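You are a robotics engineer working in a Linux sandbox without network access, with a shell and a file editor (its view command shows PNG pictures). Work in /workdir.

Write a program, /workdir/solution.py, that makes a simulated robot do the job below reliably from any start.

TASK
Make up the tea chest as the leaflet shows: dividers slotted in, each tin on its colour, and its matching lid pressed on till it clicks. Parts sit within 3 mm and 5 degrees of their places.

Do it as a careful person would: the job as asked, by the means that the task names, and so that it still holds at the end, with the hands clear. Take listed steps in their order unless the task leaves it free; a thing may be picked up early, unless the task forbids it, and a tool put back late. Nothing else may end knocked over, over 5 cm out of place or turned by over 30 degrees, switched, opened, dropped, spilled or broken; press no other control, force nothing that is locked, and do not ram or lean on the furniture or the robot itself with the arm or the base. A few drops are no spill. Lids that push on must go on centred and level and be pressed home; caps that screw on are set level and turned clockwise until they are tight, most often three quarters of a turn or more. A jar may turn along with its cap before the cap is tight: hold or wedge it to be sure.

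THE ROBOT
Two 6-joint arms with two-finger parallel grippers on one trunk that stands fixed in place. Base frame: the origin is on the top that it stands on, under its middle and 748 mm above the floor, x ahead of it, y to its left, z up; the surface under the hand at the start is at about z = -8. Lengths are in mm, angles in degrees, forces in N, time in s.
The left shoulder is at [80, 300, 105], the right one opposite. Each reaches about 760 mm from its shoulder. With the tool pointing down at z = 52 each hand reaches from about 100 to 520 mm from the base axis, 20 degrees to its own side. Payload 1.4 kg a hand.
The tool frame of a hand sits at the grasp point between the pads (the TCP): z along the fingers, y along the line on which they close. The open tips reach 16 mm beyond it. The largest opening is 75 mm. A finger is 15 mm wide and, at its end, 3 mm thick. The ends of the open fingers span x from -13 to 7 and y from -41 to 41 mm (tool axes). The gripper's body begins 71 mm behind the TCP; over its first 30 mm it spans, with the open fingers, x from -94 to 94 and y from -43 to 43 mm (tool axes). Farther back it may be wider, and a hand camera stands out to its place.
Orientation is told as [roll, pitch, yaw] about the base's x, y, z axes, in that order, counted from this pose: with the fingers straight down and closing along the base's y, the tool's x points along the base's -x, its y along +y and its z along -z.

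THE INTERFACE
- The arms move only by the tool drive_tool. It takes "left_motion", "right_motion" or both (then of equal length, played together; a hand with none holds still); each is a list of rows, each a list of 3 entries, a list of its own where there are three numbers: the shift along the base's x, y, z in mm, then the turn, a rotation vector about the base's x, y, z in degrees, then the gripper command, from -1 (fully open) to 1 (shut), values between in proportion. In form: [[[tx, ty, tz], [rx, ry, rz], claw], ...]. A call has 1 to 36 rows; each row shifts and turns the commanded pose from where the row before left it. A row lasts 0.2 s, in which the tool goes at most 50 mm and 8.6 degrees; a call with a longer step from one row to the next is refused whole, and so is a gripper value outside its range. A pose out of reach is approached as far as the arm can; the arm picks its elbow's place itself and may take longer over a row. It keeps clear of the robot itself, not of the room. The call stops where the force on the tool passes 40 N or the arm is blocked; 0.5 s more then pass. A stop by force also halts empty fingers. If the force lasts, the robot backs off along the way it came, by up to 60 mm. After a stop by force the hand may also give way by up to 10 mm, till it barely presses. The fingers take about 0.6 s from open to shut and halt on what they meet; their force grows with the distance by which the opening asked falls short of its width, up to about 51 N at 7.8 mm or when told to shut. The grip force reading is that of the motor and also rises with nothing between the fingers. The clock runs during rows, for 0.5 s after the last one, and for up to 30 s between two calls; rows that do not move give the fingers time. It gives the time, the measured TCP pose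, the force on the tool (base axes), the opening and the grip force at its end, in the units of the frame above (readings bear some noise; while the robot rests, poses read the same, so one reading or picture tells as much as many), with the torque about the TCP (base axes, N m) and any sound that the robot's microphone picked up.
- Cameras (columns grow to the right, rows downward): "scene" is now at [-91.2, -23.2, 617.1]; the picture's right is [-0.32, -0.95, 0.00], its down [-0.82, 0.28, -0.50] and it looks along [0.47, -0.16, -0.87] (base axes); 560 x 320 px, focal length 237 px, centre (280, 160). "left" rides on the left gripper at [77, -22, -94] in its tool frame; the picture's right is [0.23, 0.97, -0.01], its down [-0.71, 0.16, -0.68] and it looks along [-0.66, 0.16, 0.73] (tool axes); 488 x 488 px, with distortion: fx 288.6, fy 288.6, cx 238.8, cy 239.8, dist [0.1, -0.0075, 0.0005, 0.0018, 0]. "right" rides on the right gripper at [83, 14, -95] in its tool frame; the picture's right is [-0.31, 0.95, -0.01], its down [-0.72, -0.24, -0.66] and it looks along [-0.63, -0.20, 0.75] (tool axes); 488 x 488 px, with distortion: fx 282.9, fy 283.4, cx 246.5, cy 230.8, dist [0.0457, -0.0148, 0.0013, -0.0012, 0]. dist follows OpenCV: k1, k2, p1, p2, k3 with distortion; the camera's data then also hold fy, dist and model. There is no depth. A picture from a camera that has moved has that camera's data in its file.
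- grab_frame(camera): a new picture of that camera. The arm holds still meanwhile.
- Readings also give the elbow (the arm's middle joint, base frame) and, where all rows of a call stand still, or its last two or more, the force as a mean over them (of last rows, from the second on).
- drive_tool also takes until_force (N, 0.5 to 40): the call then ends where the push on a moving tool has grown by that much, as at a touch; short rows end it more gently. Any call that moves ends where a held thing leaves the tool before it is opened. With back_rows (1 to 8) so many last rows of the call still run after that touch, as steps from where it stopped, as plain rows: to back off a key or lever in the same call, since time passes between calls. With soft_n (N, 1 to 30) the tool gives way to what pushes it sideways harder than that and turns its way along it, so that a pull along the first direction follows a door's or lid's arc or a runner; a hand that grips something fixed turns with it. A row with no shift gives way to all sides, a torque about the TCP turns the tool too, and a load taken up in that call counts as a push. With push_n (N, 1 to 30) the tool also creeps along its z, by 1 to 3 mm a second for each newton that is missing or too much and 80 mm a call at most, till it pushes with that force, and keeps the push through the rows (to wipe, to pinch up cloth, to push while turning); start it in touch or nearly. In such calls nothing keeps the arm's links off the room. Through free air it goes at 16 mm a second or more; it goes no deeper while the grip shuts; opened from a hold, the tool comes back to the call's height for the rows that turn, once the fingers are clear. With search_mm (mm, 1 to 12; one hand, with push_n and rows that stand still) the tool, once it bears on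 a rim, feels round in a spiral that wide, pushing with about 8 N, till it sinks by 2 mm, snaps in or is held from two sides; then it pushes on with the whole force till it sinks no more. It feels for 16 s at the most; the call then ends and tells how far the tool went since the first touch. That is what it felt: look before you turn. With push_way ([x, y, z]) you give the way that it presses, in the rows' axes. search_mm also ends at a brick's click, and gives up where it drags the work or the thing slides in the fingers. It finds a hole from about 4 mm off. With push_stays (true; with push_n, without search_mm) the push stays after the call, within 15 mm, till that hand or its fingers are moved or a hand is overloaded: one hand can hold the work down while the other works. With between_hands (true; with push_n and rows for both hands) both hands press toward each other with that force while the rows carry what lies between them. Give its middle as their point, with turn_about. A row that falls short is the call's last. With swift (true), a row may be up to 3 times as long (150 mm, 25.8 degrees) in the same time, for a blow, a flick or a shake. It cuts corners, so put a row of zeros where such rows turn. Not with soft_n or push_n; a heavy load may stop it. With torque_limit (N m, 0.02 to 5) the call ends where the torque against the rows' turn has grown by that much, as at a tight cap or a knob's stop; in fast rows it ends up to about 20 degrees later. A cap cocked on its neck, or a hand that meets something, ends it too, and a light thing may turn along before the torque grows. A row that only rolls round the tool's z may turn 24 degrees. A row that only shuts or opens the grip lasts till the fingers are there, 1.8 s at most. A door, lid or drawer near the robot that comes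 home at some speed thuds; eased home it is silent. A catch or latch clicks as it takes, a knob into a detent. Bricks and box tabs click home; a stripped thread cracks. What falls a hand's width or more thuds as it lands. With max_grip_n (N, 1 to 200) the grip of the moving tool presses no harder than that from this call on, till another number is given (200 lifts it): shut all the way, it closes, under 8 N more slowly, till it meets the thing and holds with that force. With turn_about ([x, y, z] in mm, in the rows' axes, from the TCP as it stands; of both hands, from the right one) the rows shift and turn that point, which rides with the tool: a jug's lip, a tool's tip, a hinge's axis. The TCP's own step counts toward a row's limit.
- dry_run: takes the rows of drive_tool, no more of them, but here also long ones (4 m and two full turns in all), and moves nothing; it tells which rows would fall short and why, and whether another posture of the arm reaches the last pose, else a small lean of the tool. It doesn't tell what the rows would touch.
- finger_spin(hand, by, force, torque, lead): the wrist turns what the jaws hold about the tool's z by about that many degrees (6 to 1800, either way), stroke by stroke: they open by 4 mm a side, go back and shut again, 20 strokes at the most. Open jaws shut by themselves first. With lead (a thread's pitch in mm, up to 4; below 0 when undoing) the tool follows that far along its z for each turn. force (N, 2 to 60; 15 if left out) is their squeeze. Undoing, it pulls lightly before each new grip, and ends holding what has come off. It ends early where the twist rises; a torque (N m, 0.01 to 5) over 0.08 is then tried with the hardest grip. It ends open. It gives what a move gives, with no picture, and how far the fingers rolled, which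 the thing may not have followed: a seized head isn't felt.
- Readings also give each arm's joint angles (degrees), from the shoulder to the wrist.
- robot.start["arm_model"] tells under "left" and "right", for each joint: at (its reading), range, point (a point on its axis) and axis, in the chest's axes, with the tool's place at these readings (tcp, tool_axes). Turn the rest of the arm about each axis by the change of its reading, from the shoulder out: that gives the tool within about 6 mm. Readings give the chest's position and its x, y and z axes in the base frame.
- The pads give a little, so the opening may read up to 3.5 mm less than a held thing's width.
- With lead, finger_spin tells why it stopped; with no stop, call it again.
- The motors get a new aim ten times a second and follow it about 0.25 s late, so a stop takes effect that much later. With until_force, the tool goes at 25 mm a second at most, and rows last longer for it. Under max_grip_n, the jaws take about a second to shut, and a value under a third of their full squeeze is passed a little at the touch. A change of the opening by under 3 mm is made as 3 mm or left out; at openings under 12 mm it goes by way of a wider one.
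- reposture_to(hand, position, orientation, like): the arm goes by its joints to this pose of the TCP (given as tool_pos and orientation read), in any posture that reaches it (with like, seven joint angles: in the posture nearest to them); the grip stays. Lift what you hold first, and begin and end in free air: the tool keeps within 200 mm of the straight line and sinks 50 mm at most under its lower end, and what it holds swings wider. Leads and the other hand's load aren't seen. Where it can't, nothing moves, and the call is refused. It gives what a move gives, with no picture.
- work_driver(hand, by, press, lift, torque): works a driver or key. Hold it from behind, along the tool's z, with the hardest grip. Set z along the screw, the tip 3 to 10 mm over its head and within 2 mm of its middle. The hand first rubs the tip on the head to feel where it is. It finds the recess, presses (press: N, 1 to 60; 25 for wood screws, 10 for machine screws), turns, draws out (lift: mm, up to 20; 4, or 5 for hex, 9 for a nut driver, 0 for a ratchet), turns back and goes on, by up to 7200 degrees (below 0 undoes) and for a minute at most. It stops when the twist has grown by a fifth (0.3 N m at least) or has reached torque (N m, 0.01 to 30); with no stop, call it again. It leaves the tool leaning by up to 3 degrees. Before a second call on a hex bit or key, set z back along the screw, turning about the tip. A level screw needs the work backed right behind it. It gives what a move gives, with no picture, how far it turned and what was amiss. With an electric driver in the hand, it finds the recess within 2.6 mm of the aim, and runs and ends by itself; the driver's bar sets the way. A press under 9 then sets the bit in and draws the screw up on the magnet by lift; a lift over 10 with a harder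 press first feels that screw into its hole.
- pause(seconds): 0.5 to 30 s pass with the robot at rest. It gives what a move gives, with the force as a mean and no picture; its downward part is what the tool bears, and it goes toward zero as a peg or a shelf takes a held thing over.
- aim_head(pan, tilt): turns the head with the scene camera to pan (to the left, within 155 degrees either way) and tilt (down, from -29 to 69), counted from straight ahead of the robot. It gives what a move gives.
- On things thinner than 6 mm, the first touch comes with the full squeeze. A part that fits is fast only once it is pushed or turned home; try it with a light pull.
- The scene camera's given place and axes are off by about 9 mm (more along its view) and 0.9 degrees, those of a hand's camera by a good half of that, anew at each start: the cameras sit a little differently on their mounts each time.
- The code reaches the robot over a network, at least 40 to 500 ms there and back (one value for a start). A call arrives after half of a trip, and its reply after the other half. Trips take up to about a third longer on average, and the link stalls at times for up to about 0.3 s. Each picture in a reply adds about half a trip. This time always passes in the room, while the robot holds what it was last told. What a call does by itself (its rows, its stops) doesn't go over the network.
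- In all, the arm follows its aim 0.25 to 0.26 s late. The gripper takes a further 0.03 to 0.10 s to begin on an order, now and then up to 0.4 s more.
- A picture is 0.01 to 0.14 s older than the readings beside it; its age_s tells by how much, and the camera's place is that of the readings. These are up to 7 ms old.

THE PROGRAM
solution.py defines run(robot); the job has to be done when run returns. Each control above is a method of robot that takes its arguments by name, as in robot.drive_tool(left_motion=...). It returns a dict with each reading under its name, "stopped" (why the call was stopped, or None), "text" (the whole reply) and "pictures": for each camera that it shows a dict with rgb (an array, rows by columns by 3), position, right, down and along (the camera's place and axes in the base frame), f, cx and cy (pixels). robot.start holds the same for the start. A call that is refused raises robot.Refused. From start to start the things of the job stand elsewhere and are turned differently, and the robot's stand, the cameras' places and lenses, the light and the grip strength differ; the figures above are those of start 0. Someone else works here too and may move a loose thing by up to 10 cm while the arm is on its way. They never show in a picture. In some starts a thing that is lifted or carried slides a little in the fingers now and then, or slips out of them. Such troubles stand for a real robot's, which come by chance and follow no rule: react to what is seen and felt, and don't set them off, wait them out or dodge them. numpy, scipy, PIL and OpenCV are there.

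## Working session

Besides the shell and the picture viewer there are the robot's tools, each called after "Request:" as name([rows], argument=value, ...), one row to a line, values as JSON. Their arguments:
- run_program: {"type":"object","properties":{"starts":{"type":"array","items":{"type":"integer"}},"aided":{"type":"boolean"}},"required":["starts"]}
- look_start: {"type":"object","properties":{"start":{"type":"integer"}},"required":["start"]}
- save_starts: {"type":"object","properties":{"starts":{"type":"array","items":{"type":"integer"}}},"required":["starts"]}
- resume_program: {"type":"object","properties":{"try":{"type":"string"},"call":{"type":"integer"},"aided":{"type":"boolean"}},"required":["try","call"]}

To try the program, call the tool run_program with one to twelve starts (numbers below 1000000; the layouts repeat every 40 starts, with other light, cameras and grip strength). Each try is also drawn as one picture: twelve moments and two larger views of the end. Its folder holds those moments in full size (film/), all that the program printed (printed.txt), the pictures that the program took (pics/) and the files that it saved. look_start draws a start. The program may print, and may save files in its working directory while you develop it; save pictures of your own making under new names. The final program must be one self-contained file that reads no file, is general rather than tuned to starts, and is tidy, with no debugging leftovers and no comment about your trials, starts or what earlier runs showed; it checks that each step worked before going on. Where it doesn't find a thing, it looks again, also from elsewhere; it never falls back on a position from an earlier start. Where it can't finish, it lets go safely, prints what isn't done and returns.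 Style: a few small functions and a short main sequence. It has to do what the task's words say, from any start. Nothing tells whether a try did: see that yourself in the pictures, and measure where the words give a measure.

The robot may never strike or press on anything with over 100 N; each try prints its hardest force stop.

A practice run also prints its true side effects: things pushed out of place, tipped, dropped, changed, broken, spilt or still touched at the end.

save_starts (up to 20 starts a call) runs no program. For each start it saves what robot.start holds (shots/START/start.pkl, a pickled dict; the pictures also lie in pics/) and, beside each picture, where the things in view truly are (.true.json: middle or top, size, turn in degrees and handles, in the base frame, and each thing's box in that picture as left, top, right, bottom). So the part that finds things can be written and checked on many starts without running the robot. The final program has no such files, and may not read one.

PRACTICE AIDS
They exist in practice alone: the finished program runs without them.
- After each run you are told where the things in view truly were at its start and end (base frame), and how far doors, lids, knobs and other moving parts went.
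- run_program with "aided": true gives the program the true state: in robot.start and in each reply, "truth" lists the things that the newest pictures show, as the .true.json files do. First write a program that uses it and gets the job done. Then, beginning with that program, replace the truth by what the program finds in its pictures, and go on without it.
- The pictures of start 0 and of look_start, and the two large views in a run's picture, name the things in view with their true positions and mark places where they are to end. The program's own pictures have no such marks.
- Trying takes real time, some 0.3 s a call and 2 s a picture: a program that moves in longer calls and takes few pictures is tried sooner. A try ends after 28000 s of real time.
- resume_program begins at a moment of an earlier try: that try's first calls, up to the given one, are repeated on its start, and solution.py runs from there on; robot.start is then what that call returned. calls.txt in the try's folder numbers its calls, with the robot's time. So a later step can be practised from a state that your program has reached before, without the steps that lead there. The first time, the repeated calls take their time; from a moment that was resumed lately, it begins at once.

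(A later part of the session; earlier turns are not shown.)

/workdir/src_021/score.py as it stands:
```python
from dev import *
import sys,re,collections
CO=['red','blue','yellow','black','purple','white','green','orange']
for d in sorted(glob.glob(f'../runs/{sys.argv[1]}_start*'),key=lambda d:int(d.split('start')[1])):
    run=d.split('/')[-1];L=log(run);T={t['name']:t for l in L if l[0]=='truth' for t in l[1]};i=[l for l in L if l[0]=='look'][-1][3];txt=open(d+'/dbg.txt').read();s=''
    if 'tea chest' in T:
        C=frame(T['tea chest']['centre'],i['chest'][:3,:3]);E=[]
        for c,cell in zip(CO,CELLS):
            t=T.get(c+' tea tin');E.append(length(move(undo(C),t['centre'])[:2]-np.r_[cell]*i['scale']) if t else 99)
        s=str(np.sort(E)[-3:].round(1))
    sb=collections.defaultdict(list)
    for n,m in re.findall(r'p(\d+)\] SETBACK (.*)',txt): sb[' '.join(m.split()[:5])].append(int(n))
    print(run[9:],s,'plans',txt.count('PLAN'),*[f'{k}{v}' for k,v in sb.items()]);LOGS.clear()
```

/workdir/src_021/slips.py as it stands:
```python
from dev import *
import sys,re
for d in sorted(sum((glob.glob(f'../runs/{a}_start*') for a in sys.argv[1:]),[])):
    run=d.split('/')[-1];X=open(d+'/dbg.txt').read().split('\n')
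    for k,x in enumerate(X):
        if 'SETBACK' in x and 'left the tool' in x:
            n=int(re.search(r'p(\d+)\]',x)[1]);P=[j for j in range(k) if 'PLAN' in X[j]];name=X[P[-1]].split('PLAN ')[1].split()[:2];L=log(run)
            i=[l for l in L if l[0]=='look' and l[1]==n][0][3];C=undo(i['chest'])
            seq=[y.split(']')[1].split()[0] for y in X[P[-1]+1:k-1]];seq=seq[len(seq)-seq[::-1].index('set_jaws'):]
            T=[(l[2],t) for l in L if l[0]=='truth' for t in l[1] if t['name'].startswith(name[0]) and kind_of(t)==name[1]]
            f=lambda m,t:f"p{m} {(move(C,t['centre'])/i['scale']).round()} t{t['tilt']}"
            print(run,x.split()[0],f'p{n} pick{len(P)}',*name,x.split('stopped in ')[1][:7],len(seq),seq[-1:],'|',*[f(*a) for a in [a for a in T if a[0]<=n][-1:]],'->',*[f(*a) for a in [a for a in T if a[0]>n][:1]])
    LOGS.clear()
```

```bash
cd /workdir/src; export OMP_NUM_THREADS=1; python score.py 024; python slips.py 024; python t_tin.py 024 | tail -15; cat ../tools/ev.sh; cat dbg.py
```

```text
23 [0.8 1.2 1.7] plans 25
24 [1.5 1.6 1.7] plans 24 it is no longer where[83]
25 [ 3.8  3.8 10.6] plans 26 it is no longer where[158] the chest does not show[193, 194, 195, 196, 221, 222, 223, 224, 230, 231, 232, 233]
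26 [1.1 1.3 2.2] plans 20
27 [1.2 1.4 1.9] plans 26 the fingers did not get[40, 131] there is no room for[41, 42] no grip leads to the[42, 42, 42, 42, 49, 49, 49, 49] it is no longer where[60]
32 [0.8 1.2 1.6] plans 24 it catches on the mouth[75, 99, 125, 153, 179, 217, 242, 270, 308] it is no longer where[271, 309, 338] no grip leads to the[272, 272, 272, 272, 310, 310, 310, 310, 310, 310, 310, 310] a pose was out of[310]
33 [1.2 1.6 2.2] plans 22 a pose was out of[172]
34 [495.1 501.7 510.6] plans 9 it sticks in its slots[42] there is no room for[53] from close by, it is[54] stopped in row 3 (right[66] it has not been found[74, 82, 90, 98, 107, 115, 123, 131, 139, 147, 155, 163, 171, 179, 187, 195] it is no longer where[99] no grip leads to the[131, 131, 131, 131, 195, 195, 195, 195] the chest does not show[202] stopped in row 16 (right[205]
35 [0.7 0.7 1.6] plans 25 it is no longer where[89, 197]
36 [1.  1.  1.2] plans 24
37 [1.  1.3 1.3] plans 22
38 [  1.6   1.7 397.5] plans 23 it has not been found[79, 87, 95, 103, 170, 178, 186, 194] it is no longer where[249, 259]
024_start34 [727s p66 pick5 short divider row 3 ( 2 ['fit'] | ->
024_start34 [2179s p205 pick9 red tin row 16  2 ['fit'] | p205 [-300.  -68.   62.] t0 ->
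out free-last   [0. 0.] [0. 0.]
out free        [-0.26  0.09] [0.84 0.71]
out est         [-0.07  0.09] [0.5  0.49]
out est-free    [ 0.19 -0.  ] [0.64 0.6 ]
cam hover       [0.77 0.01] [1.28 0.97]
cam down-hover  [0.18 0.02] [1.42 1.22]
cam last        [ 0.32 -0.08] [0.82 0.71]
cam free-last   [0. 0.] [0. 0.]
cam free        [ 0.32 -0.08] [0.82 0.71]
cam est         [ 0.13 -0.07] [0.5  0.48]
cam est-free    [-0.19  0.  ] [0.6  0.64]
hover tilt [ 5 35 12  1  1  1  1] z 4.34 1.61
down tilt [56] z 0.0 0.0
last tilt [56] z 0.0 0.0
free tilt [56] z 0.0 0.0
#!/bin/bash
# ev.sh RUN_START from to [all]  : events between pictures
f=/workdir/runs/${1/_/_start}/dbg.txt
if [ -z "$4" ]; then P="PLAN|INSPECT|SETBACK|heard|stopped"; else P="$4"; fi
awk -v a=$2 -v b=$3 '{n=$2;gsub(/[p\]]/,"",n); if(n+0>=a&&n+0<=b)print}' $f | grep -E "$P" | sed -E 's/ calls.*//; s/^\[[0-9]+s /[/; s/ +/ /g; s/\. / /g; s/\.\]/]/g; s/ via None.*//; s/\(the readings.*//' | cut -c1-140 | uniq
from s8_job import *  #DEV
import pickle,time,traceback
np.set_printoptions(precision=2,suppress=True,linewidth=220)
LIMIT=[3300,30];SB=[];LOG=[];NP=[0];CLK=[0]
_f=None
def say(*a):
    global _f
    if _f is None: _f=open('dbg.txt','w')
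    print(f'[{CLK[0]:.0f}s p{NP[0]}]',*a,file=_f,flush=True)
class Spy:
    def __init__(s,r): s._r=r;s.start=r.start;s.Refused=r.Refused;s.n=0
    def __getattr__(s,k):
        def f(**kw):
            r=getattr(s._r,k)(**kw);s.n+=1
            if CLK[0]-s.start.get('clock',0)>LIMIT[0] or len(SB)>LIMIT[1]: raise TimeoutError
            if k=='grab_frame':
                NP[0]+=1
                if 'truth' in r: LOG.append(('truth',r['truth'],NP[0]))
            else:
                CLK[0]=r.get('clock',CLK[0])
                n=[x for x in r['text'].split('\n') if x and not x.startswith(('left_','right_','chest','head','clock','left joints','right joints','stops so'))]
                if n: say('call',s.n,k,n)
            return r
        return f
def wrap(cls,name):
    def deco(g):
        f=getattr(cls,name) if cls else globals()[name]
        h=lambda *a,**k:g(f,*a,**k)
        setattr(cls,name,h) if cls else globals().__setitem__(name,h)
        return g
    return deco
@wrap(Arm,'send')
def _send(f,s,aims,**k):
    m=s.motors
    try: return f(s,aims,**k)
    finally: LOG.append(('send',s.hand,m,np.array(aims),s.motors,s.opening,s.reply[s.hand+'_contact_force']))
BENCH=[None]
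def nm(t): return (COLOURS[t.misfits.argmin()]+' ' if t.kind in ROUND else '')+t.kind
def tw(o): return np.r_[o[:3],o[3:]/DEGREE].round(1)
def ds(t): return f'{nm(t)} {t.middle.round()} ln{lean(t.pose)/DEGREE:.0f} s{t.score:.2f}'+(f' m{t.misfits.min():.1f}' if t.misfits.min()>1 else '')
@wrap(Arm,'look')
def _look(f,s,**k):
    v=f(s,**k);v.n=NP[0];v.pose0=v.pose;LOG.append(('look',NP[0],s.hand,dict(pose=v.pose,q=s.q,motors=s.motors,tool=s.tool,opening=s.opening,grey=s.grey,scale=Thing.scale,mount=s.mount,chest=BENCH[0].chest.pose,parts=[(t.kind,t.pose,t.score,t.misfits) for t in BENCH[0].parts()],nloose=len(BENCH[0].loose),held=s.held and (s.held.kind,s.held.pose),seats=[(x.thing and x.thing.pose,x.done) for x in BENCH[0].seats])));return v
@wrap(Thing,'fitted')
def _fitted(f,s,v,*a,**k):
    r=f(s,v,*a,**k);W=getattr(v,'pose0',v.pose)@undo(v.pose);LOG.append(('fit',getattr(v,'n',0),s.kind,W@s.pose,W@r.pose,r.score))
    if VERB[0]: say('   fit',s.kind,f'{r.score:.2f}',tw(offset(s.pose,r.pose)))
    return r
VERB=[0]
@wrap(Bench,'sight_chest')
def _sc(f,s,v,*a,**k):
    r=f(s,v,*a,**k);LOG.append(('fit',getattr(v,'n',0),'chest',s.chest.pose,r.pose,r.score))
    if VERB[0]: say('   fit chest',f'{r.score:.2f}',tw(offset(s.chest.pose,r.pose)))
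    return r
@wrap(None,'adjust')
def _adj(f,s,si):
    r=f(s,si);say('calib scale',round(Thing.scale,4),s.chest.pose[:3,3],len(si),'rms',np.sqrt((r[-6*len(si):].reshape(-1,6)**2).mean(0))*[.7,.7,.7,.2,.2,.2],*[a.bias/DEGREE for a in s.arms])
@wrap(Bench,'__init__')
def _in(f,s,r):
    BENCH[0]=s;f(s,r)
    if 'truth' in r.start: r.aim_head(pan=150,tilt=-20);r.grab_frame(camera='scene')
@wrap(None,'scan')
def _scan(f,b,view,*a):
    v=VERB[0];VERB[0]=0;o=list(b.loose);n=len(LOG);r=f(b,view,*a);del LOG[n:];VERB[0]=v;say('scan',b.busy.hand,len(b.loose),len(stock(b)),'+',[ds(t) for t in b.loose if t not in o and t.sure],'-',[ds(t) for t in o if t not in b.loose and t.sure]);LOG.append(('scan',NP[0],[(t.kind,t.pose,t.score,t.misfits) for t in b.loose]));return r
@wrap(None,'take_stock')
def _ts(f,b,*a):
    r=f(b,*a);say('STOCK',[ds(t) for t in b.loose],'MISSING',[s.name for s in b.seats if not s.thing and s not in stock(b)]);VERB[0]=1;return r
@wrap(None,'plan')
def _plan(f,b,t,seat,*a):
    t0=time.process_time();r=f(b,t,seat,*a);g=r[1];say('PLAN',seat.name,ds(t),r[0].hand,'tilt',round(np.arctan2(g[0,2],-g[2,2])/DEGREE),'x',round(move(g,PAD)[0]),'via',r[2] and ds(r[2]),f'{time.process_time()-t0:.1f}s');return r
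@wrap(Arm,'settle')
def _settle(f,s,tool,*a):
    n=s.robot.n;f(s,tool,*a);p=frame(a[3]) if len(a)>3 else np.eye(4);say('  settle',s.robot.n-n,tw(offset(s.tool@p,tool@p)))
def moved(name):
    @wrap(Arm,name)
    def _m(f,s,*a):
        T=s.tool;f(s,*a);say('  '+name,np.round(a[0],1),tw(offset(T,s.tool)),'open',s.opening,*(['F',LOG[-2][-1]] if name=='press' else []))
for n_ in('sink','press','set_jaws'): moved(n_)
@wrap(None,'height_over')
def _ho(f,arm,tool):
    r=f(arm,tool);say('  over',tw(offset(tool@arm.held.pose,arm.tool@arm.held.pose)));return r
@wrap(None,'inspect')
def _pi(f,b,seat):
    e=f(b,seat);say('INSPECT',seat.name,e@b.chest.pose[:3,:3],f'ln{lean(seat.thing.pose)/DEGREE:.1f} s{seat.thing.score:.2f}','clicked'*seat.clicked,'calls',b.busy.robot.n);LOG.append(('inspect',NP[0],seat.name,np.array(seat.position)*Thing.scale,e@b.chest.pose[:3,:3]));return e
@wrap(Setback,'__init__')
def _sb(f,s,*a): f(s,*a);say('SETBACK',*a);SB.append(a[0])
_run=run
def run(robot):
    t=time.time();c=time.process_time();r=Spy(robot)
    try: _run(r)
    except Exception as e: print([f'{x.name}:{x.lineno}' for x in traceback.extract_tb(e.__traceback__) if x.name[0] not in '_<'],repr(e))
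    finally:
        pickle.dump(LOG,open('log.pkl','wb'));print(f'calls {r.n} pics {NP[0]} real {time.time()-t:.0f} cpu {time.process_time()-c:.0f} clock {CLK[0]} setbacks {len(SB)}')
@wrap(None,'search')
def _search(f,b,seat):
    v=VERB[0];VERB[0]=0;o=list(b.loose);CC.clear();f(b,seat);VERB[0]=v
    if CC: say('STRAYS',seat.name,*[f'| {b.chest.local(t.middle).round()} ln{lean(t.pose)/DEGREE:.0f} s{t.score:.2f} n{int(t.sure)} c{t.misfits[seat.colour]:.1f}' for t in [t for i,t in enumerate(sorted(CC,key=lambda t:-t.score)) if not any(alike(t,u) for u in sorted(CC,key=lambda t:-t.score)[:i])][:3]])
CC=[]
@wrap(None,'cross_checked')
def _cc(f,*a):
    VERB[0]=0;n=len(LOG);r=f(*a);del LOG[n:];CC.append(r);return r
@wrap(None,'strays')
def _st(f,*a):
    VERB[0]=0;n=len(LOG);r=list(f(*a));del LOG[n:];return r
@wrap(None,'draw_near')
def _dn(f,b,a,t): say('PLAN draw',ds(t));f(b,a,t)
def loud(name):
    @wrap(None,name)
    def _l(f,*a):
        try: return f(*a)
        except (ValueError,IndexError) as e: say('SETBACK ERROR',[f'{x.name}:{x.lineno}' for x in traceback.extract_tb(e.__traceback__) if x.name[0] not in '_<'],repr(e));raise
for n_ in('fetch','inspect','mend','recover','calibrate','take_stock'): loud(n_)
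```

```bash
cd /workdir/src; cat s6_room.py s7_plan.py
```

```text
from s5_arm import *  #DEV


# ---------------------------------------------------------------- the workplace

class Seat:
    """A place in the chest, and the part that fills it once it is in."""

    def __init__(self, kind, position, yaw=0.0, colour=None, below=None):
        self.kind, self.position, self.yaw, self.colour, self.below = kind, position, yaw, colour, below
        self.name = f"{COLOURS[colour]} {kind}" if kind in ROUND else f"{kind} divider"
        self.thing, self.outlook, self.done, self.clicked = None, None, False, False

    def goal(self, chest):
        return Thing(self.kind, frame(chest.at(self.position), chest.pose[:3, :3] @ rz(self.yaw)))


def leaflet_steps(colours):
    """The seats in the leaflet's order: dividers, then tins, then lids, the back row before the front row."""
    dividers = [Seat("long", (0, 0, 0), np.pi / 2)]
    dividers += [Seat("short", (0, y, 0), below=dividers[0]) for y in (-PITCH, 0, PITCH)]
    tins = [Seat("tin", (*cell, 0), colour=colour) for cell, colour in zip(CELLS, colours)]
    return dividers + tins + [Seat("lid", (*tin.position[:2], LID_SEAT), colour=tin.colour, below=tin) for tin in tins]


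class Bench:
    """The two arms and what is known of the things before them."""

    def __init__(self, robot):
        self.arms = [Arm(robot, hand) for hand in SIDE]
        self.busy, self.loose, self.seats = None, [], []
        Thing.scale = 1.0
        view = View(robot.start["pictures"]["scene"])
        self.chest = find_chest(view)
        ray = self.chest.pose[:3, 3] - view.eye
        Thing.scale = (10.0 - view.eye[2]) / ray[2]
        self.chest.pose = frame(view.eye + Thing.scale * ray, rz(rotvec(self.chest.pose[:3, :3])[2]))
        self.places = on_ground(self.chest, lattice(np.arange(-440, 270, 30), np.arange(-600, 601, 30))) + 15 * UP
        self.places = self.places[distance(self.places, fixtures(self.chest)) > 10]
        self.in_chest = distance(self.places, self.chest.solids([CHEST_HULL])) < 10
        self.interest = ~self.in_chest / (1 + length((self.chest.local(self.places)[:, :2] + [50, 0]) / [230, 500]) ** 6)

    def empty_seats(self):
        return [seat for seat in self.seats if not seat.thing]

    def lose(self, thing):
        """Forgets where the thing was, and makes the places round there worth another look."""
        self.loose = [other for other in self.loose if other is not thing]
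        self.interest += thing.sure * (0.01 + 1 / (1 + length((self.places - thing.middle)[:, :2] / 120) ** 6))

    def parts(self, but=None):
        return [thing for thing in self.loose + [seat.thing for seat in self.seats] if thing and thing is not but]

    def obstacles(self, but=None):
        board = np.array([[BOARD_X - BOARD_HALF[0], -BOARD_HALF[1], -99], [BOARD_X + BOARD_HALF[0], BOARD_HALF[1], BOARD]])
        racks = [block((x - 10, y - 9, BOARD), (x + 10, y + 9, BOARD + 13)) for x, y in RACK_FEET]
        ground = self.chest.solids([block((-900, -900, -99), (900, 900, TABLE)), block(*board)])
        brink = block(*board + [[-3, -3, 0], [3, 3, -5]])
        return ground, self.chest.solids(racks + [brink]) + fixtures(self.chest) + solids_of([self.chest] + self.parts(but))

    def skyline(self):
        """Solids that hold everything that may stand on the table."""
        return fixtures(self.chest) + self.chest.solids([block((-900, -900, -99), (900, 900, 62))])

    def travel(self, arm, goal):
        """Takes the arm to the goal joints through free air."""
        def hoisted(q, rise, pull):
            tool = arm.tool_at(q)
            inward = unit((arm_base(arm.hand) - tool[:3, 3]) * [1, 1, 0])
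            lifted = frame(max(self.chest.pose[2, 3] + rise - tool[2, 3], 0) * UP + pull * inward) @ tool
            return np.clip(arm.joints_for(lifted), JOINT_LOW + 5 * DEGREE, JOINT_HIGH - 5 * DEGREE)
        routes, gaps = [], []
        for pull, rise in itertools.product((0, 50, -60, 110), (105, 140, 170, 200)):
            routes.append([hoisted(q, rise, pull) for q in (arm.q, goal)])
            gaps.append(arm_gap(arm, np.linspace(*routes[-1], 16), self.skyline()).min())
            if gaps[-1] > 18:
                break
        arm.glide(routes[int(np.argmax(gaps))] + [goal], 20.0 if arm.held else 30.0)

    def park(self, arm):
        swing = rz(SIDE[arm.hand] * PARKING_SWING)
        self.travel(arm, arm.joints_for(frame(arm_base(arm.hand) + swing @ [210, 0, 45], swing @ DOWN)))

    def use(self, arm):
        """Gives this arm the room over the table."""
        if arm is not self.busy:
            other = self.arms[1 - self.arms.index(arm)]
            if other is not self.busy:
                other.wake()
            self.park(other)
            arm.wake()
            self.busy = arm

    def outlooks(self, arm):
        """Joints with which the hand is safely over the table, and the poses that its camera then has."""
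        low, high = np.array([[-110, -35, 20, 130, -45, -105], [110, 60, 140, 195, 45, 105]]) * DEGREE
        q = RANDOM.uniform(low, high, (40000, 6))
        q[:, 3] -= q[:, 1] + q[:, 2]
        x, y, z = self.chest.local(arm.tool_at(q)[:, :3, 3]).T
        q = q[(joint_margin(q) > 7 * DEGREE) & (np.abs(x + 100) < 280) & (np.abs(y) < 520) & (z > 110) & (z < 210)]
        q = q[(arm_gap(arm, q, self.skyline(), 45.0) > 35) & (keep_out_gap(arm, q, arm.opening) > 20)]
        return q, arm.tool_at(q) @ arm.mount

    def sight_chest(self, view, shift=2.0, degrees=0.35, screens=(), rounds=3):
        """The chest where this picture shows it, going by its own edges and those of its finished dividers."""
        rigid = [self.chest] + [seat.thing for seat in self.seats if seat.done and seat.kind in DIVIDER_HALF]
        edges = [thing.edges(view.eye, solids_of(other for other in [self.chest] + self.parts() if other is not thing) + list(screens))
                 for thing in rigid]
        edges = carried(undo(self.chest.pose), np.vstack(edges[:1] + [some[::3] for some in edges[1:]]))
        doubt = doubt_of(shift, degrees, self.chest.pose[:3, 3] - view.eye)
        return Thing("chest", *fit(view, lambda pose: carried(pose, edges), self.chest.pose, doubt, rounds))


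# ---------------------------------------------------------------- calibrating

def chest_outlooks(bench, arm, count=7):
    """Postures, as unlike each other as may be, in which the hand's camera sees the chest."""
    q, cameras = bench.outlooks(arm)
    shown = arm.would_show(cameras, bench.chest.at(lattice([-55, 0, 55], np.linspace(-115, 115, 7), [10])), 400, 0.5).mean(1)
    q = q[shown >= min(0.85, np.sort(shown)[-25])]
    chosen = [q[length(q - q.mean(0)).argmax()]]
    while len(chosen) < count:
        chosen.append(q[length((q[:, None] - chosen) * [2, 1.5, 1, 1, 1, 0.7]).min(1).argmax()])
    return sorted(chosen, key=lambda joints: joints[5])


def adjust(bench, sightings):
    """The least-squares fit of the chest's pose, the kit's scale and the arms' errors to sightings of the chest."""
    per_arm = np.r_[np.array([0.3, 0.3, 0.3, 3, 2, 2.5, 0.5, 0.5, 0.5]) * DEGREE, 8, 6, 3, 0.3 * DEGREE, 0.3 * DEGREE]
    spread = np.r_[30, 30, 30, 3 * DEGREE, 0.04, per_arm, per_arm]
    chest, scale, mounts = bench.chest.pose, Thing.scale, [arm.mount for arm in bench.arms]

    def misfit(state):
        values = state * spread
        bench.chest.pose, Thing.scale = nudged(chest, np.r_[values[:3], 0, 0, values[3]]), scale + values[4]
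        for arm, mount, own in zip(bench.arms, mounts, values[5:].reshape(2, -1)):
            arm.bias, arm.mount = own[:6], frame(axes=turn(own[6:9])) @ mount
            arm.base = nudged(frame(arm_base(arm.hand)), np.r_[own[9:], 0]) @ frame(-arm_base(arm.hand))
        errors = [offset(bench.chest.pose, arm.tool_at(motors + arm.bias) @ arm.mount @ frame(place * Thing.scale, axes))
                  for arm, motors, place, axes in sightings]
        return np.r_[state, np.ravel(errors / np.repeat([0.7, 0.2 * DEGREE], 3))]
    return misfit(least_squares(misfit, np.zeros(len(spread)), loss="soft_l1", f_scale=2.0, max_nfev=25).x)


def calibrate(bench):
    """Looks at the chest in several postures of each arm; works out the arms' errors, the kit's size and its colours."""
    shots = []
    for arm in bench.arms:
        bench.use(arm)
        mounts = []
        for q in chest_outlooks(bench, arm):
            bench.travel(arm, q)
            view = arm.look(past_fingers=False)
            mounts.append(arm.measure_mount(view))
            shots.append((arm, arm.motors, view))
        best = max(share for _, share in mounts)
        arm.mount = nudged(arm.mount, np.median([offset(arm.mount, mount) for mount, share in mounts if share > best - 0.1], 0))
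    for shift, degrees in ((9, 2), (3, 0.7)):
        sightings, seen = [], []
        for arm, motors, view in shots:
            view.pose = arm.tool_at(motors + arm.bias) @ arm.mount
            view.mask_own_hand(arm.tool_at(motors + arm.bias), arm.opening)
            chest = bench.sight_chest(view, shift, degrees, rounds=8)
            if chest.score > 0.68:
                pose = undo(view.pose) @ chest.pose
                sightings.append((arm, motors, pose[:3, 3] / Thing.scale, pose[:3, :3]))
                seen.append((arm, view, chest))
        if min(sum(arm is which for which, _, _ in seen) for arm in bench.arms) < 2:
            raise Setback("the chest was not found")
        adjust(bench, sightings)
    for arm in bench.arms:
        arm.grey = board_grey([(view, chest) for which, view, chest in seen if which is arm])
    bench.seats = leaflet_steps(dot_colours(seen))


def dot_colours(seen):
    """The colour that is marked on the floor of each cell."""
    misfits = np.zeros((len(DOTS), len(COLOURS)))
    for (arm, view, chest), (cell, dot) in itertools.product(seen, enumerate(DOTS)):
        view.grey, points = arm.grey, chest.at(ring(dot, 7.0, 12)[:, :3])
        if (view.shows(points) & ~hidden(view.eye, points + UP, chest.solids())).all():
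            misfits[cell] += colour_misfits(view, points)
    return linear_sum_assignment(misfits)[1]


# ---------------------------------------------------------------- taking stock

# For each kind, standing and on its side: the score from which a match is believed, and its start over rival matches.
LEAST_SCORE = {"long": (0.68, 0.6), "short": (0.65, 0.62), "tin": (0.58, 0.6), "lid": (0.64, 0.75)}
HEAD_START = {"long": (0.25, 0.15), "short": (0.1, 0.05), "tin": (0.2, 0.15), "lid": (0.0, -0.12)}


def stock(bench):
    """The loose part for each empty seat, as far as it has been found."""
    seats, things = bench.empty_seats(), [thing for thing in bench.loose if thing.sure]
    misfits = np.full((len(seats), len(things) + len(seats)), 4.5)
    for (row, seat), (column, thing) in itertools.product(enumerate(seats), enumerate(things)):
        way = length(thing.middle - bench.chest.at(seat.position))
        wrong = thing.misfits[seat.colour] if seat.kind in ROUND else (way / 630) ** 2
        misfits[row, column] = wrong + 2 * (1 - thing.score) if thing.kind == seat.kind else 9.0
    return {seats[row]: things[column] for row, column in zip(*linear_sum_assignment(misfits)) if column < len(things)}


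def rank(thing):
    return thing.score + HEAD_START[thing.kind][thing.on_side] + 0.3 * thing.sure


def clash(one, other):
    """Whether the two would take up the same room."""
    return any(distance(a.middle, b.solids()) < 10 or distance(a.cloud(), b.solids()).min() < -5 for a, b in ((one, other), (other, one)))


def alike(one, other):
    return one.kind == other.kind and length(one.middle - other.middle) < 9 and one.pose[:3, 2] @ other.pose[:3, 2] > 0.9


def refit(bench, view, thing, shift=3.0):
    """The loose thing where this picture shows it."""
    screens = solids_of([bench.chest] + [other for other in bench.parts() if other.sure and length(other.middle - thing.middle) > 30])
    may_lean = abs(board_margin(bench.chest.local(thing.middle))) < 45 or abs(np.sin(2 * lean(thing.pose))) > 0.1
    found = resting_fit(view, thing, shift, screens, may_lean)
    read_colour(view, found, screens)
    return found


def appraise(bench, finder, guess):
    """The refitted guess, scored by both its fine edges and its rough outline."""
    guesses = both_ways_round(finder.view, guess) if guess.kind == "tin" and guess.on_side else [guess]
    if not guesses:
        return Thing(guess.kind, guess.pose)
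    thing = max((refit(bench, finder.view, guess) for guess in guesses), key=rank)
    thing.sure = well_seen(finder.view, thing) or guess.sure
    thing.score = (thing.score + finder.outline_scores(thing.kind, thing.middle[None], thing.pose[:3, :3])[0]) / 2
    return thing


def believable(finder, thing):
    if thing.kind in DIVIDER_HALF and (finder.material(thing.kind, thing.middle[None], thing.pose[:3, :3]) < 0.88
                                       or runs_on(finder.view, thing)):
        return False
    if thing.kind == "tin" and thing.on_side and paint_match(finder.view, thing) < 1.3:
        return False
    return thing.score > LEAST_SCORE[thing.kind][thing.on_side]


def scan(bench, view, reach=480.0):
    """Brings the list of loose parts up to date with a picture."""
    chest = bench.chest
    view = view.without(fixtures(chest) + chest.solids([CHEST_HULL]) + solids_of(seat.thing for seat in bench.seats if seat.thing))
    ground = on_ground(chest, lattice(np.arange(-460, 290, 4), np.arange(-620, 621, 4)))
    ground = ground[(length(ground - view.eye) < reach) & (unit(ground - view.eye)[:, 2] < -0.42)]
    finder, confirmed, kinds = Finder(view), [], sorted({seat.kind for seat in bench.empty_seats()})
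    bench.loose = [thing for thing in bench.loose if thing.sure or thing.kind in kinds]
    for old in list(bench.loose):
        screened = hidden(view.eye, old.cloud(), solids_of(other for other in bench.parts(old) if other.sure)).mean()
        if well_seen(view, old) and length(ground - old.middle).min() < 32 and screened < 0.1:
            new = appraise(bench, finder, old)
            if believable(finder, new) or (old.sure and new.score > LEAST_SCORE[new.kind][new.on_side] - 0.08):
                old.pose, old.readings, old.score, old.sure = new.pose, new.readings, (old.score + new.score) / 2, True
                confirmed.append(old)
            else:
                bench.lose(old)
    guesses = [guess for kind in kinds for guess in finder.guesses(kind, ground, ways_to_rest(kind), 14 if kind in ROUND else 5)
               if view.shows(guess.cloud()).mean() > 0.55 and not any(old.score > 0.75 and clash(guess, old) for old in confirmed)]
    fresh = [thing for thing in (appraise(bench, finder, guess) for guess in guesses)
             if believable(finder, thing) and not any(old.sure and alike(old, thing) for old in bench.loose)]
    kept, claimed = [], np.zeros(view.usable.shape, bool)
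    for thing in sorted(bench.loose + fresh, key=rank, reverse=True):
        pixels = view.hull(thing.cloud()) * view.usable > 0
        if not any(clash(thing, other) for other in kept) and (thing not in fresh or claimed[pixels].mean() < 0.35):
            kept.append(thing)
            claimed |= pixels
    bench.loose = kept


def bedded(bench, thing, eye):
    """The thing moved along the line of sight till it rests on what is under it, and how ill it fits there."""
    near = [bench.chest] + [other for other in bench.parts(thing) if length(other.middle - thing.middle) < 160]
    solids, cloud = sum(bench.obstacles(thing), []), np.vstack([other.cloud() for other in near])
    options = []
    for way in np.arange(-20, 20.1, 0.5):
        moved = thing.posed(frame(way * unit(thing.middle - eye)) @ thing.pose)
        gap = min(distance(moved.cloud(), solids).min(), distance(cloud, moved.solids()).min())
        options.append((moved, np.hypot(gap / 1.2, way / 6)))
    return min(options, key=lambda option: option[1])


def in_sight(view, thing):
    return view.shows(thing.cloud()).mean() > 0.65 and length(view.eye - thing.middle) < 480


def strays(bench, view, kind):
    """Matches for a round part that has fallen into the chest, or close to that or the leaflet, and may lean any way."""
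    chest, others = bench.chest, solids_of(thing for thing in bench.parts() if thing.sure and thing.kind in ROUND)
    around = on_ground(chest, lattice(np.arange(-110, 140, 4), np.arange(-240, 241, 4)))
    ground = np.vstack([around[distance(around, chest.solids([CHEST_HULL])) > 12],
                        chest.at(lattice(np.arange(-64, 65, 4), np.arange(-120, 121, 4), [5, 30, 55]))])
    middles, screens = ground + HEIGHT[kind] / 2 * UP, solids_of([chest] + bench.parts())
    free = (distance(middles, others) > HEIGHT[kind] / 4) & ~hidden(view.eye, middles, others) & (length(ground - view.eye) < 420)
    seated = [seat.goal(chest) for seat in bench.empty_seats() if seat.kind == kind]
    for guess in seated + Finder(view).guesses(kind, ground[free], ways_to_lean(kind), 16):
        for way in [guess] + (both_ways_round(view, guess) if kind == "tin" else []):
            doubt = np.c_[doubt_of(2, 6, way.pose[:3, 3] - way.middle), np.r_[10 * unit(way.middle - view.eye), 0, 0, 0]]
            stray = way.fitted(view, doubt, screens, 2)
            if stray.score > 0.4 and in_sight(view, stray):
                stray = bedded(bench, stray, view.eye)[0].fitted(view, 0.4 * doubt, screens, 2)
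                stray, misfit = bedded(bench, stray, view.eye)
                stray.misfit = misfit  #DEV
                known = any(other.kind == kind and distance(stray.middle, other.solids()) < 3 for other in bench.parts())
                if stray.score > 0.5 and misfit < 2.2 and in_sight(view, stray) and not known:
                    yield stray


def cross_checked(bench, stray, views):
    """The stray with its score and colour in all the views that show it, and where they show it on average."""
    screens, doubt = solids_of([bench.chest] + bench.parts()), doubt_of(1.5, 2, stray.pose[:3, 3] - stray.middle)
    views = [view for view in views if in_sight(view, stray)]
    fits = [stray.fitted(view, doubt, screens, 1) for view in views]
    for view in views:
        read_colour(view, stray, screens)
    stray.all = [f.score for f in fits]  #DEV
    stray.pose = nudged(stray.pose, np.mean([offset(stray.pose, found.pose) for found in fits], 0))
    stray.score, stray.sure = np.mean([found.score for found in fits]) - 0.15 * (len(fits) < 2), True
    return stray


def take_stock(bench, looks):
    """Looks over the table, the likeliest places first, till a part is known for every empty seat; gives the views."""
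    outlooks, tried, views = {}, [], []
    for _ in range(looks):
        found = stock(bench)
        wanted = {seat.kind for seat in bench.empty_seats() if seat not in found}
        if not wanted:
            break
        glimpses = [thing for thing in bench.loose if not thing.sure and thing.kind in wanted and thing not in tried][:1]
        tried, choices = tried + glimpses, []
        for arm in bench.arms:
            if arm not in outlooks:
                arm.set_jaws(12.0)
                q, cameras = bench.outlooks(arm)
                outlooks[arm] = q, cameras, arm.would_show(cameras, bench.places, 420, 0.6, 25)
            q, cameras, shown = outlooks[arm]
            gain = shown @ bench.interest * (1.0 if arm is bench.busy else 0.4)
            for glimpse in glimpses:
                gain *= 1 + 3 * telling(glimpse, cameras[:, :3, 3]) * arm.would_show(cameras, glimpse.cloud()[::6], 400, 0.55, 10).all(1)
            choices.append((gain.max(), arm, q[gain.argmax()], shown[gain.argmax()]))
        _, arm, q, shown = max(choices, key=lambda choice: choice[0])
        bench.use(arm)
        bench.travel(arm, q)
        bench.interest[shown] *= 0.2
        views.append(arm.look())
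        scan(bench, views[-1])
    return views


def search(bench, seat):
    """Looks for a missing part: on the table, then in and round the chest."""
    bench.interest += 0.3 * bench.in_chest
    views = take_stock(bench, 8)
    if seat.kind in ROUND and seat not in stock(bench):
        bench.loose = list(stock(bench).values())
        found = [cross_checked(bench, stray, views) for view in views for stray in strays(bench, view, seat.kind)]
        merits = [stray.score - 0.04 * min(stray.misfits[seat.colour], 5) for stray in found]
        if max(merits, default=0) > 0.54:
            bench.loose.append(found[np.argmax(merits)])
            bench.loose[-1].readings = np.r_[12.0 * (np.arange(len(COLOURS)) != seat.colour), 3]
from s6_room import *  #DEV


# ---------------------------------------------------------------- choosing grips

PAD, TIP_CORNERS = np.array([-1.0, 0.0, 9.0]), np.array([[-4.9, 0, 16], [FINGER_FRONT, 0, 16]])
FINGERTIP = TIP_CORNERS.mean(0)
TIP_HEIGHT = {"long": 21.0, "short": 21.0, "tin": 40.0, "lid": 1.2}
TILTS = np.array([-55, -45, -35, -25, -15, -7, 0, 6, 12, 17, 22, 27, 32, 38, 45, 52, 58]) * DEGREE
GRIP_PLACES = {"long": (0, 28.5, -28.5), "short": (-22, 32), "tin": (0,), "lid": (0,)}
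REGRIP_COST, NO_WAY = 2.5, 1e3


def grips(kind):
    """Tool poses in the part's frame, tilted about the line on which the fingers close. Round parts go any way up."""
    pads = [frame(Thing.scale * np.array([place, 0, TIP_HEIGHT[kind]]) + ((TIP_CORNERS - PAD) @ ry(tilt))[:, 2].max() * UP, ry(-tilt))
            for place in GRIP_PLACES[kind] for tilt in TILTS]
    if kind in ROUND:
        top = HEIGHT[kind] * Thing.scale * UP
        pads += [frame(top, rx(np.pi)) @ pad for pad in pads]
        pads += [frame(top / 2, ry(tilt * DEGREE)) for tilt in (-120, -105, -90, -75, 75, 90, 105, 120)]
    return np.array(pads) @ frame(axes=DOWN) @ frame(-PAD)


def spins(kind, count=24):
    """The turns about its own z that leave a part as it is."""
    count = count if kind in ROUND else 2
    return frame(axes=rz(np.arange(count) * 2 * np.pi / count))


def backed_off(tools, way):
    """The tool drawn back, halfway between straight up and along its fingers."""
    return frame(way * unit(UP - tools[..., :3, 2])) @ tools


def pose_costs(arm, tools, width, obstacles):
    """How awkward it is to take up or set down a thing this wide with the tool in each of the poses."""
    ground, solids = obstacles
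    q = arm.joints_for(np.array([tools, raised(tools, 22), raised(tools, 60), backed_off(tools, 50)]))
    q[1:, ..., 2] = np.maximum(q[1:, ..., 2], JOINT_LOW[2])
    margin = joint_margin(q - arm.bias) / DEGREE
    margin = np.minimum(margin[0], margin[1:].min(0) + 4)
    slant = np.arccos(np.clip(-tools[..., 2, 2], -1, 1)) / DEGREE
    costs, possible = np.full(margin.shape, NO_WAY), (margin > 3) & (slant < 64)
    if possible.any():
        q, fingers = q[:, possible], finger_balls(width + 9)
        beside = ball_gap(arm.tool_at(q), fingers, solids, 8.0).min(0)
        below = ball_gap(tools[possible], fingers, ground, 8.0)
        body = body_gap(arm, q, width + 9, ground + solids).min(0)
        body = np.minimum(body, 5 + keep_out_gap(arm, q, width + 9).min(0))
        costs[possible] = ((slant[possible] / 24) ** 2 + (6 / margin[possible]) ** 2 + (15 * DEGREE / q[0, :, 2]) ** 2
                           + ((8 - beside) / 7) ** 4 + (np.maximum(22 - body, 0) / 13) ** 3 + 0.1 * q[0, :, 5] ** 2
                           + NO_WAY * ((beside < -3) | (below < -3.5) | (body < 1)))
    for dead_end in arm.dead_ends:
        costs += 6 * np.exp(-(((tools - dead_end) / [0.45, 0.45, 0.45, 45]) ** 2).sum((-2, -1)))
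    return costs


def grip_costs(bench, thing, obstacles):
    """For each arm and each grip, the cost at the best spin of the thing."""
    tools = thing.pose @ spins(thing.kind) @ grips(thing.kind)[:, None]
    return np.array([pose_costs(arm, tools, thing.width, obstacles).min(1) for arm in bench.arms])


def best_spin(arm, thing, grip, obstacles, like=None):
    """The tool's pose in the thing's frame for this grip, spun the handiest way or much like a given pose."""
    options = spins(thing.kind, 72) @ grip
    costs = pose_costs(arm, thing.pose @ options, thing.width, obstacles)
    if costs.min() >= NO_WAY:
        raise Setback("there is no room for the hand")
    if like is not None:
        costs += 3 * length((thing.pose @ options - like)[:, :3, 1])
    arm.bound_for = thing.pose @ options[costs.argmin()]
    return options[costs.argmin()]


def free_spots(bench, kind, solids, count=8):
    """Level places with room for a part: first those that both arms reach well, then those handy for either."""
    local = lattice(np.arange(-330, 100, 12), np.arange(-520, 521, 12))
    room = DIVIDER_HALF.get(kind, 30.0)
    spots = on_ground(bench.chest, local[np.abs(board_margin(local)) > 34])
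    gaps = distance(spots + 8 * UP, solids)
    spots, gaps = spots[gaps > min(room + 8, 42)], gaps[gaps > min(room + 8, 42)]
    reaches = np.array([length((spots - arm_base(hand))[:, :2]) for hand in SIDE])
    chosen = []
    for awkward in itertools.islice(itertools.cycle([reaches.max(0), np.abs(reaches[0] - 300), reaches.max(0), np.abs(reaches[1] - 300)]), count):
        taken = sum(1e3 * (length(spots - spot) < 60) for spot in chosen)
        chosen.append(spots[np.argmin(awkward - 2 * np.minimum(gaps, 70) + taken)])
    return chosen


def stopovers(bench, thing, solids):
    """Batches of poses in which the thing could be set down for a new grip: standing, then on its side."""
    spots = free_spots(bench, thing.kind, solids)
    yaws = bench.chest.pose[:3, :3] @ rz(np.arange(8) * np.pi / 4)
    standing = [thing.posed(frame(spot, yaw)) for spot in spots for yaw in yaws[:1 if thing.kind in ROUND else 4]]
    yield [stop for stop in standing if distance(stop.cloud(), solids).min() > 8]
    if thing.kind in ROUND:
        yield [thing.posed(frame(spot + thing.width / 2 * UP, yaw @ rx(np.pi / 2)) @ frame(-thing.height / 2 * UP))
               for spot in spots[:4] for yaw in yaws]


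def resting_place(bench, arm):
    """The handiest free place for what the arm holds."""
    obstacles, options = bench.obstacles(), spins(arm.held.kind) @ undo(arm.held.pose)
    return min(itertools.chain(*stopovers(bench, arm.held, obstacles[1])),
               key=lambda place: pose_costs(arm, place.pose @ options, place.width, obstacles).min() + 9 * place.on_side)


def plan(bench, thing, seat):
    """The first leg of the cheapest way to the seat: the arm, the grip, and the stopover if one is needed."""
    obstacles = bench.obstacles(thing)
    places = [seat.goal(bench.chest), thing]
    costs = [grip_costs(bench, place, obstacles) for place in places]
    costs[0] = 1.5 * costs[0] + NO_WAY * (grips(thing.kind)[:, 0, 2] > np.sin(40 * DEGREE))
    for batch in itertools.chain([[]], stopovers(bench, thing, obstacles[1])):
        places += batch
        costs += [grip_costs(bench, place, obstacles) for place in batch]
        legs = np.array(costs)[:, None] + np.array(costs) + REGRIP_COST
        onward = np.r_[0.0, np.full(len(places) - 1, np.inf)]
        for _ in range(3):
            onward = np.minimum(onward, (legs.min((2, 3)) + onward).min(1))
        if onward[1] < min(costs[0].min() + costs[1].min() + REGRIP_COST * (2 + 2 * bool(batch)), NO_WAY):
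            break
    if onward[1] >= NO_WAY:
        raise Setback("no grip leads to the seat")
    onward[1] = np.inf
    stop, arm, grip = np.unravel_index(np.argmin(legs[1] + onward[:, None, None]), legs[1].shape)
    return bench.arms[arm], grips(thing.kind)[grip], places[stop] if stop else None
```

```bash
cd /workdir/src; ../tools/ev.sh 024_34 20 68
```

```text
[p24] PLAN long divider long [287 5 24] ln1 s0.86 right tilt 12 x -28
[p42] SETBACK it sticks in its slots
[p42] PLAN long divider long [ 250 -503 14] ln0 s0.62 right tilt 12 x -28
[p53] SETBACK there is no room for the hand
[p53] PLAN long divider long [ 250 -503 14] ln0 s0.48 right tilt 12 x -28
[p54] SETBACK from close by, it is not the part that is wanted
[p55] PLAN long divider long [ 274 -528 15] ln1 s0.82 right tilt 12 x -28
[p63] INSPECT long divider [-0.44 -0.41 -0 ] ln0.0 s0.71 
[p63] PLAN short divider short [ 236 -131 23] ln0 s0.70 right tilt 12 x 31
[p66] call 341 drive_tool ['stopped in row 3 (right hand): the held thing left the tool; the commanded pose is now the measured one']
[p66] SETBACK stopped in row 3 (right hand): the held thing left the tool; the commanded pose is now the measured one
```

```bash
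cd /workdir/src; ../tools/ev.sh 024_34 24 42 . | cut -c1-110 | head -120; cat show.py | head -40
```

```text
[p24] scan left 21 20 + [] - []
[p24] STOCK ['long [287 5 24] ln1 s0.86', 'purple tin [428 411 21] ln1 s0.80', 'orange tin [401 246 31] ln1 s0
[p24] PLAN long divider long [287 5 24] ln1 s0.86 right tilt 12 x -28
[p24] set_jaws 75.0 [0 0 0 0 0 0] open 74.2
[p25] fit long 0.72 [ 1.1 -9 -0.3 -0 -0 0 ]
[p25] scan right 21 20 + [] - []
[p26] fit long 0.68 [-0.2 -7 -0.4 0.2 0 -0.1]
[p26] set_jaws 15.6 [-0.1 0.1 0.1 0 -0 0 ] open 15.7
[p26] settle 1 [ 0.4 0.3 2 0.2 -0.2 0.1]
[p26] settle 0 [-0 0.1 -0.9 0.1 -0 0 ]
[p26] set_jaws 0.0 [ 0.1 -0.1 0.1 0 -0 -0 ] open 3.7
[p27] fit long 0.59 [ 0.3 -0.5 -0.7 0.5 0.2 0.1]
[p27] fit long 0.59 [ 0.3 -9 -0.8 1 0.3 0.2]
[p28] fit long 0.61 [ 0.4 -0.4 -0.7 0.6 0.2 0.1]
[p28] fit long 0.63 [ 0.4 -3.7 -1 0.9 0.3 0.2]
[p28] fit chest 0.78 [ 0.2 -0.5 1.2 0.2 -0.2 0 ]
[p28] settle 3 [-0 0.5 1.5 0.7 0.1 -0.1]
[p29] fit long 0.63 [ 0.4 -0.2 -0.6 0.6 0.2 0.1]
[p29] fit long 0.64 [ 0.4 -7.4 -1 0.7 0.3 0.2]
[p29] fit chest 0.76 [-0.2 -0.3 0.9 0.1 -0.3 0.1]
[p29] settle 1 [ 0 -0 0.9 0.3 -0.2 0.1]
[p30] fit long 0.64 [ 0.3 -0.2 -0.7 0.5 0.2 0.2]
[p30] fit long 0.65 [ 0.4 -5 -0.7 1 0.3 0.2]
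[p30] fit chest 0.77 [-0.1 -0.4 1 0.2 -0.2 0.1]
[p30] settle 0 [ 0.2 -0.1 1.1 0.5 -0.1 -0 ]
[p30] over [-0.2 0.1 34.2 -0.5 0.1 0 ]
[p30] sink 10.9 [-0 0.7 -9.5 -0.5 1 0 ] open 3.7
[p31] fit long 0.62 [ 0.6 -0.4 -1 1.2 -0 -0.3]
[p31] fit long 0.64 [0.3 0 1.1 4.2 0.2 0.2]
[p31] over [-0.9 0.4 24.4 -1 1.1 0 ]
[p31] over [ 0.9 1.6 11.2 0.9 -0.7 -0.1]
[p31] press 2 [-0.1 0.1 0.4 0 -0 0 ] open 3.7 F [-3.0, -3.2, 2.7]
[p31] over [ 0.8 1.7 11.7 0.9 -0.8 -0.1]
[p31] press 7 [-1 0.6 -3.9 -0.2 0.5 0.1] open 3.7 F [-5.4, -4.5, 6.1]
[p31] over [-0.6 2.1 7.7 0.7 -0.2 0 ]
[p31] press 15 [-0.1 0.4 -0.1 -0 0.3 0 ] open 3.7 F [-5.5, -4.2, 16.2]
[p31] over [-0.9 2.6 7.6 0.7 0.1 0 ]
[p32] fit long 0.52 [ 0.9 0.4 -1.3 1.6 -0.3 -0.9]
[p32] fit long 0.64 [ 0.2 4.6 4.6 10.4 0.2 0.4]
[p33] fit long 0.65 [ 0.1 -1.4 -0.9 0.2 0.1 0 ]
[p33] fit long 0.65 [ 0.2 -3.4 -1.8 -0.3 0.1 -0.1]
[p33] fit chest 0.78 [-0.3 0.4 0.8 0.1 -0.2 0.1]
[p33] settle 2 [-0.5 -0.2 -1.2 -0 0.5 -0.1]
[p34] fit long 0.63 [ 0.1 -1.4 -0.6 0.2 0.1 0.1]
[p34] fit long 0.65 [ 0.1 -3.2 -1.1 -0.2 0.1 -0 ]
[p34] fit chest 0.75 [-0.5 -0.4 1 0.1 -0.3 0.2]
[p34] settle 4 [ 0 -0.4 -1.2 0 0.2 -0.1]
[p34] over [-0 0.4 36.5 -0 -0.2 0.1]
[p34] sink 13.2 [ 0.1 0.1 -9.4 -1 1.2 -0 ] open 3.7
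[p35] fit long 0.65 [ 0.3 -0.3 -0.7 0.9 -0.1 -0.4]
[p35] fit long 0.66 [ 0.1 1.5 0.8 3.2 -0 -0 ]
[p35] over [-0.8 -0.3 26.5 -1 0.9 0.1]
[p35] over [ 2.3 2 12.9 1 -1 -0.1]
[p35] press 2 [-0.2 0.4 0.4 0.1 -0 0.1] open 3.7 F [-2.8, -3.4, 4.2]
[p35] over [ 2.1 2.4 13.4 1.1 -1.1 -0 ]
[p35] press 7 [-0.4 0.1 -4.4 0.4 1 -0.3] open 3.7 F [-2.9, -4.5, 6.4]
[p35] over [ 1.1 2.8 9.2 1.4 -0 -0.3]
[p35] press 15 [-0.5 0 -1.1 0.4 0.6 -0.2] open 3.7 F [-3.4, -2.8, 15.5]
[p35] over [ 0.3 3 8.3 1.8 0.6 -0.5]
[p36] fit long 0.62 [ 0.8 0.5 -0.8 1.8 -0.2 -0.9]
[p36] fit long 0.65 [-0.3 3.7 3.8 7.5 -0.1 0.5]
[p37] fit long 0.67 [ 0.1 0.8 -0.1 0.7 0.1 0.1]
[p37] fit long 0.66 [-0.1 -4.5 -0.6 2.1 0.2 0.5]
[p37] fit chest 0.82 [-0.4 0.3 1.3 0.1 -0.4 0.2]
[p37] settle 14 [-5.9 -5.9 1.5 -1.4 0.8 0.2]
[p38] fit long 0.63 [ 0.1 0.8 -0.5 0.7 0 0.1]
[p38] fit long 0.65 [ 0.1 3.1 -0.9 2.1 0.3 0.4]
[p38] fit chest 0.77 [-0.5 -0.6 1.1 0.1 -0.3 0 ]
[p38] settle 7 [-9.3 -8.3 -6.8 -1.6 2 -0.1]
[p39] fit long 0.58 [ 0.2 0.7 -0.5 0.7 0.1 0.1]
[p39] fit long 0.59 [ 0.2 1.4 -0.9 2.3 0.3 0.4]
[p39] fit chest 0.76 [-0.6 -0 0.9 0.1 -0.3 0.1]
[p39] settle 14 [-6 -6.2 -0.3 -1.2 1.1 -0 ]
[p40] fit long 0.60 [ 0.1 0.2 -0.6 0.7 0.1 0.1]
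[p40] fit long 0.62 [ 0.1 3.1 -0.4 2.3 0.2 0.4]
[p40] fit chest 0.75 [-0.8 0.3 1 0.1 -0.4 0.2]
[p40] settle 14 [-5.5 -5.2 1 -1.1 0.9 0 ]
[p40] over [ 5.5 5.2 34.2 1.1 -0.9 -0 ]
[p40] sink 11.0 [ -0.3 -1.1 -10.7 -1.1 1.1 -0.1] open 3.7
[p41] fit long 0.59 [ 0 0.9 -0.5 0.7 0 0.2]
[p41] fit long 0.61 [-0.2 1.7 1.1 3.9 0.2 0.6]
[p41] over [ 4.3 3.3 23 -0 0.2 -0.1]
[p41] over [ 0.2 0.5 13.5 0.8 -0.8 0.1]
[p41] press 2 [-0.3 -0.7 0.5 -0 0.2 -0.1] open 3.7 F [-0.3, -1.3, 4.6]
[p41] over [-0.2 -0.2 14 0.8 -0.6 0 ]
[p41] press 7 [-0.6 -0.6 -7.9 -0.4 1.1 -0.2] open 3.7 F [-4.2, -3.0, 6.8]
[p41] over [-1.6 -1.1 5.9 0.4 0.5 -0.2]
[p41] press 15 [-0.1 0.3 0.1 -0.3 0.3 0 ] open 3.7 F [-6.3, -5.8, 15.8]
[p41] over [-1.9 -1 5.8 0.1 0.9 -0.2]
[p42] fit long 0.55 [ 0.2 0.5 -0.9 1.1 0.1 -0 ]
[p42] fit long 0.62 [-1.1 4.2 4 7.6 0.3 1.8]
[p42] SETBACK it sticks in its slots
[p42] settle 4 [ 0.6 -1.1 2.2 -0.1 0 -0.1]
[p42] set_jaws 12.6 [ 0.8 -1.3 -0.8 -0.3 -0.3 -0.1] open 12.6
[p42] PLAN long divider long [ 250 -503 14] ln0 s0.62 right tilt 12 x -28
[p42] set_jaws 75.0 [-0.1 0 -0 0 0 -0 ] open 74.2
# show.py run cols size n[:zoomkind] ...   draws the logged fits of picture n
from dev import *
import sys
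run=[d.split('/')[-1] for d in glob.glob('/workdir/runs/'+sys.argv[1].replace('_','_start').zfill(0))][0];cols=int(sys.argv[2]);S=int(sys.argv[3]);ims=[]
for a in sys.argv[4:]:
    n,_,z=a.partition(':');plain=n.endswith('p');n=int(n.rstrip('p'));v=load_view(run,n)
    F=[l for l in LOGS[run] if l[0]=='fit' and l[1]==n];T=[Thing(l[2],l[4],l[5]) for l in F]
    box=((243.5,243.5),244)
    if z=='h': box=(v.project(move(v.info['tool'],[0,0,20])),110)
    elif z and z[0].isdigit(): x,y,h=map(int,z.split(','));box=((487-x,487-y),h)
    elif z: t=[t for t in T if t.kind==z][-1];box=(v.project(t.middle),283*(45 if t.kind in ROUND else 80)/length(t.middle-v.eye))
    ims.append(draw(v,[] if plain else [t.edges(v.eye) for t in T],box=box,size=S,text=f'{n} {v.hand} '+' '.join(f'{t.kind}{t.score:.2f}' for t in T[:5])))
grid(ims,cols)
```

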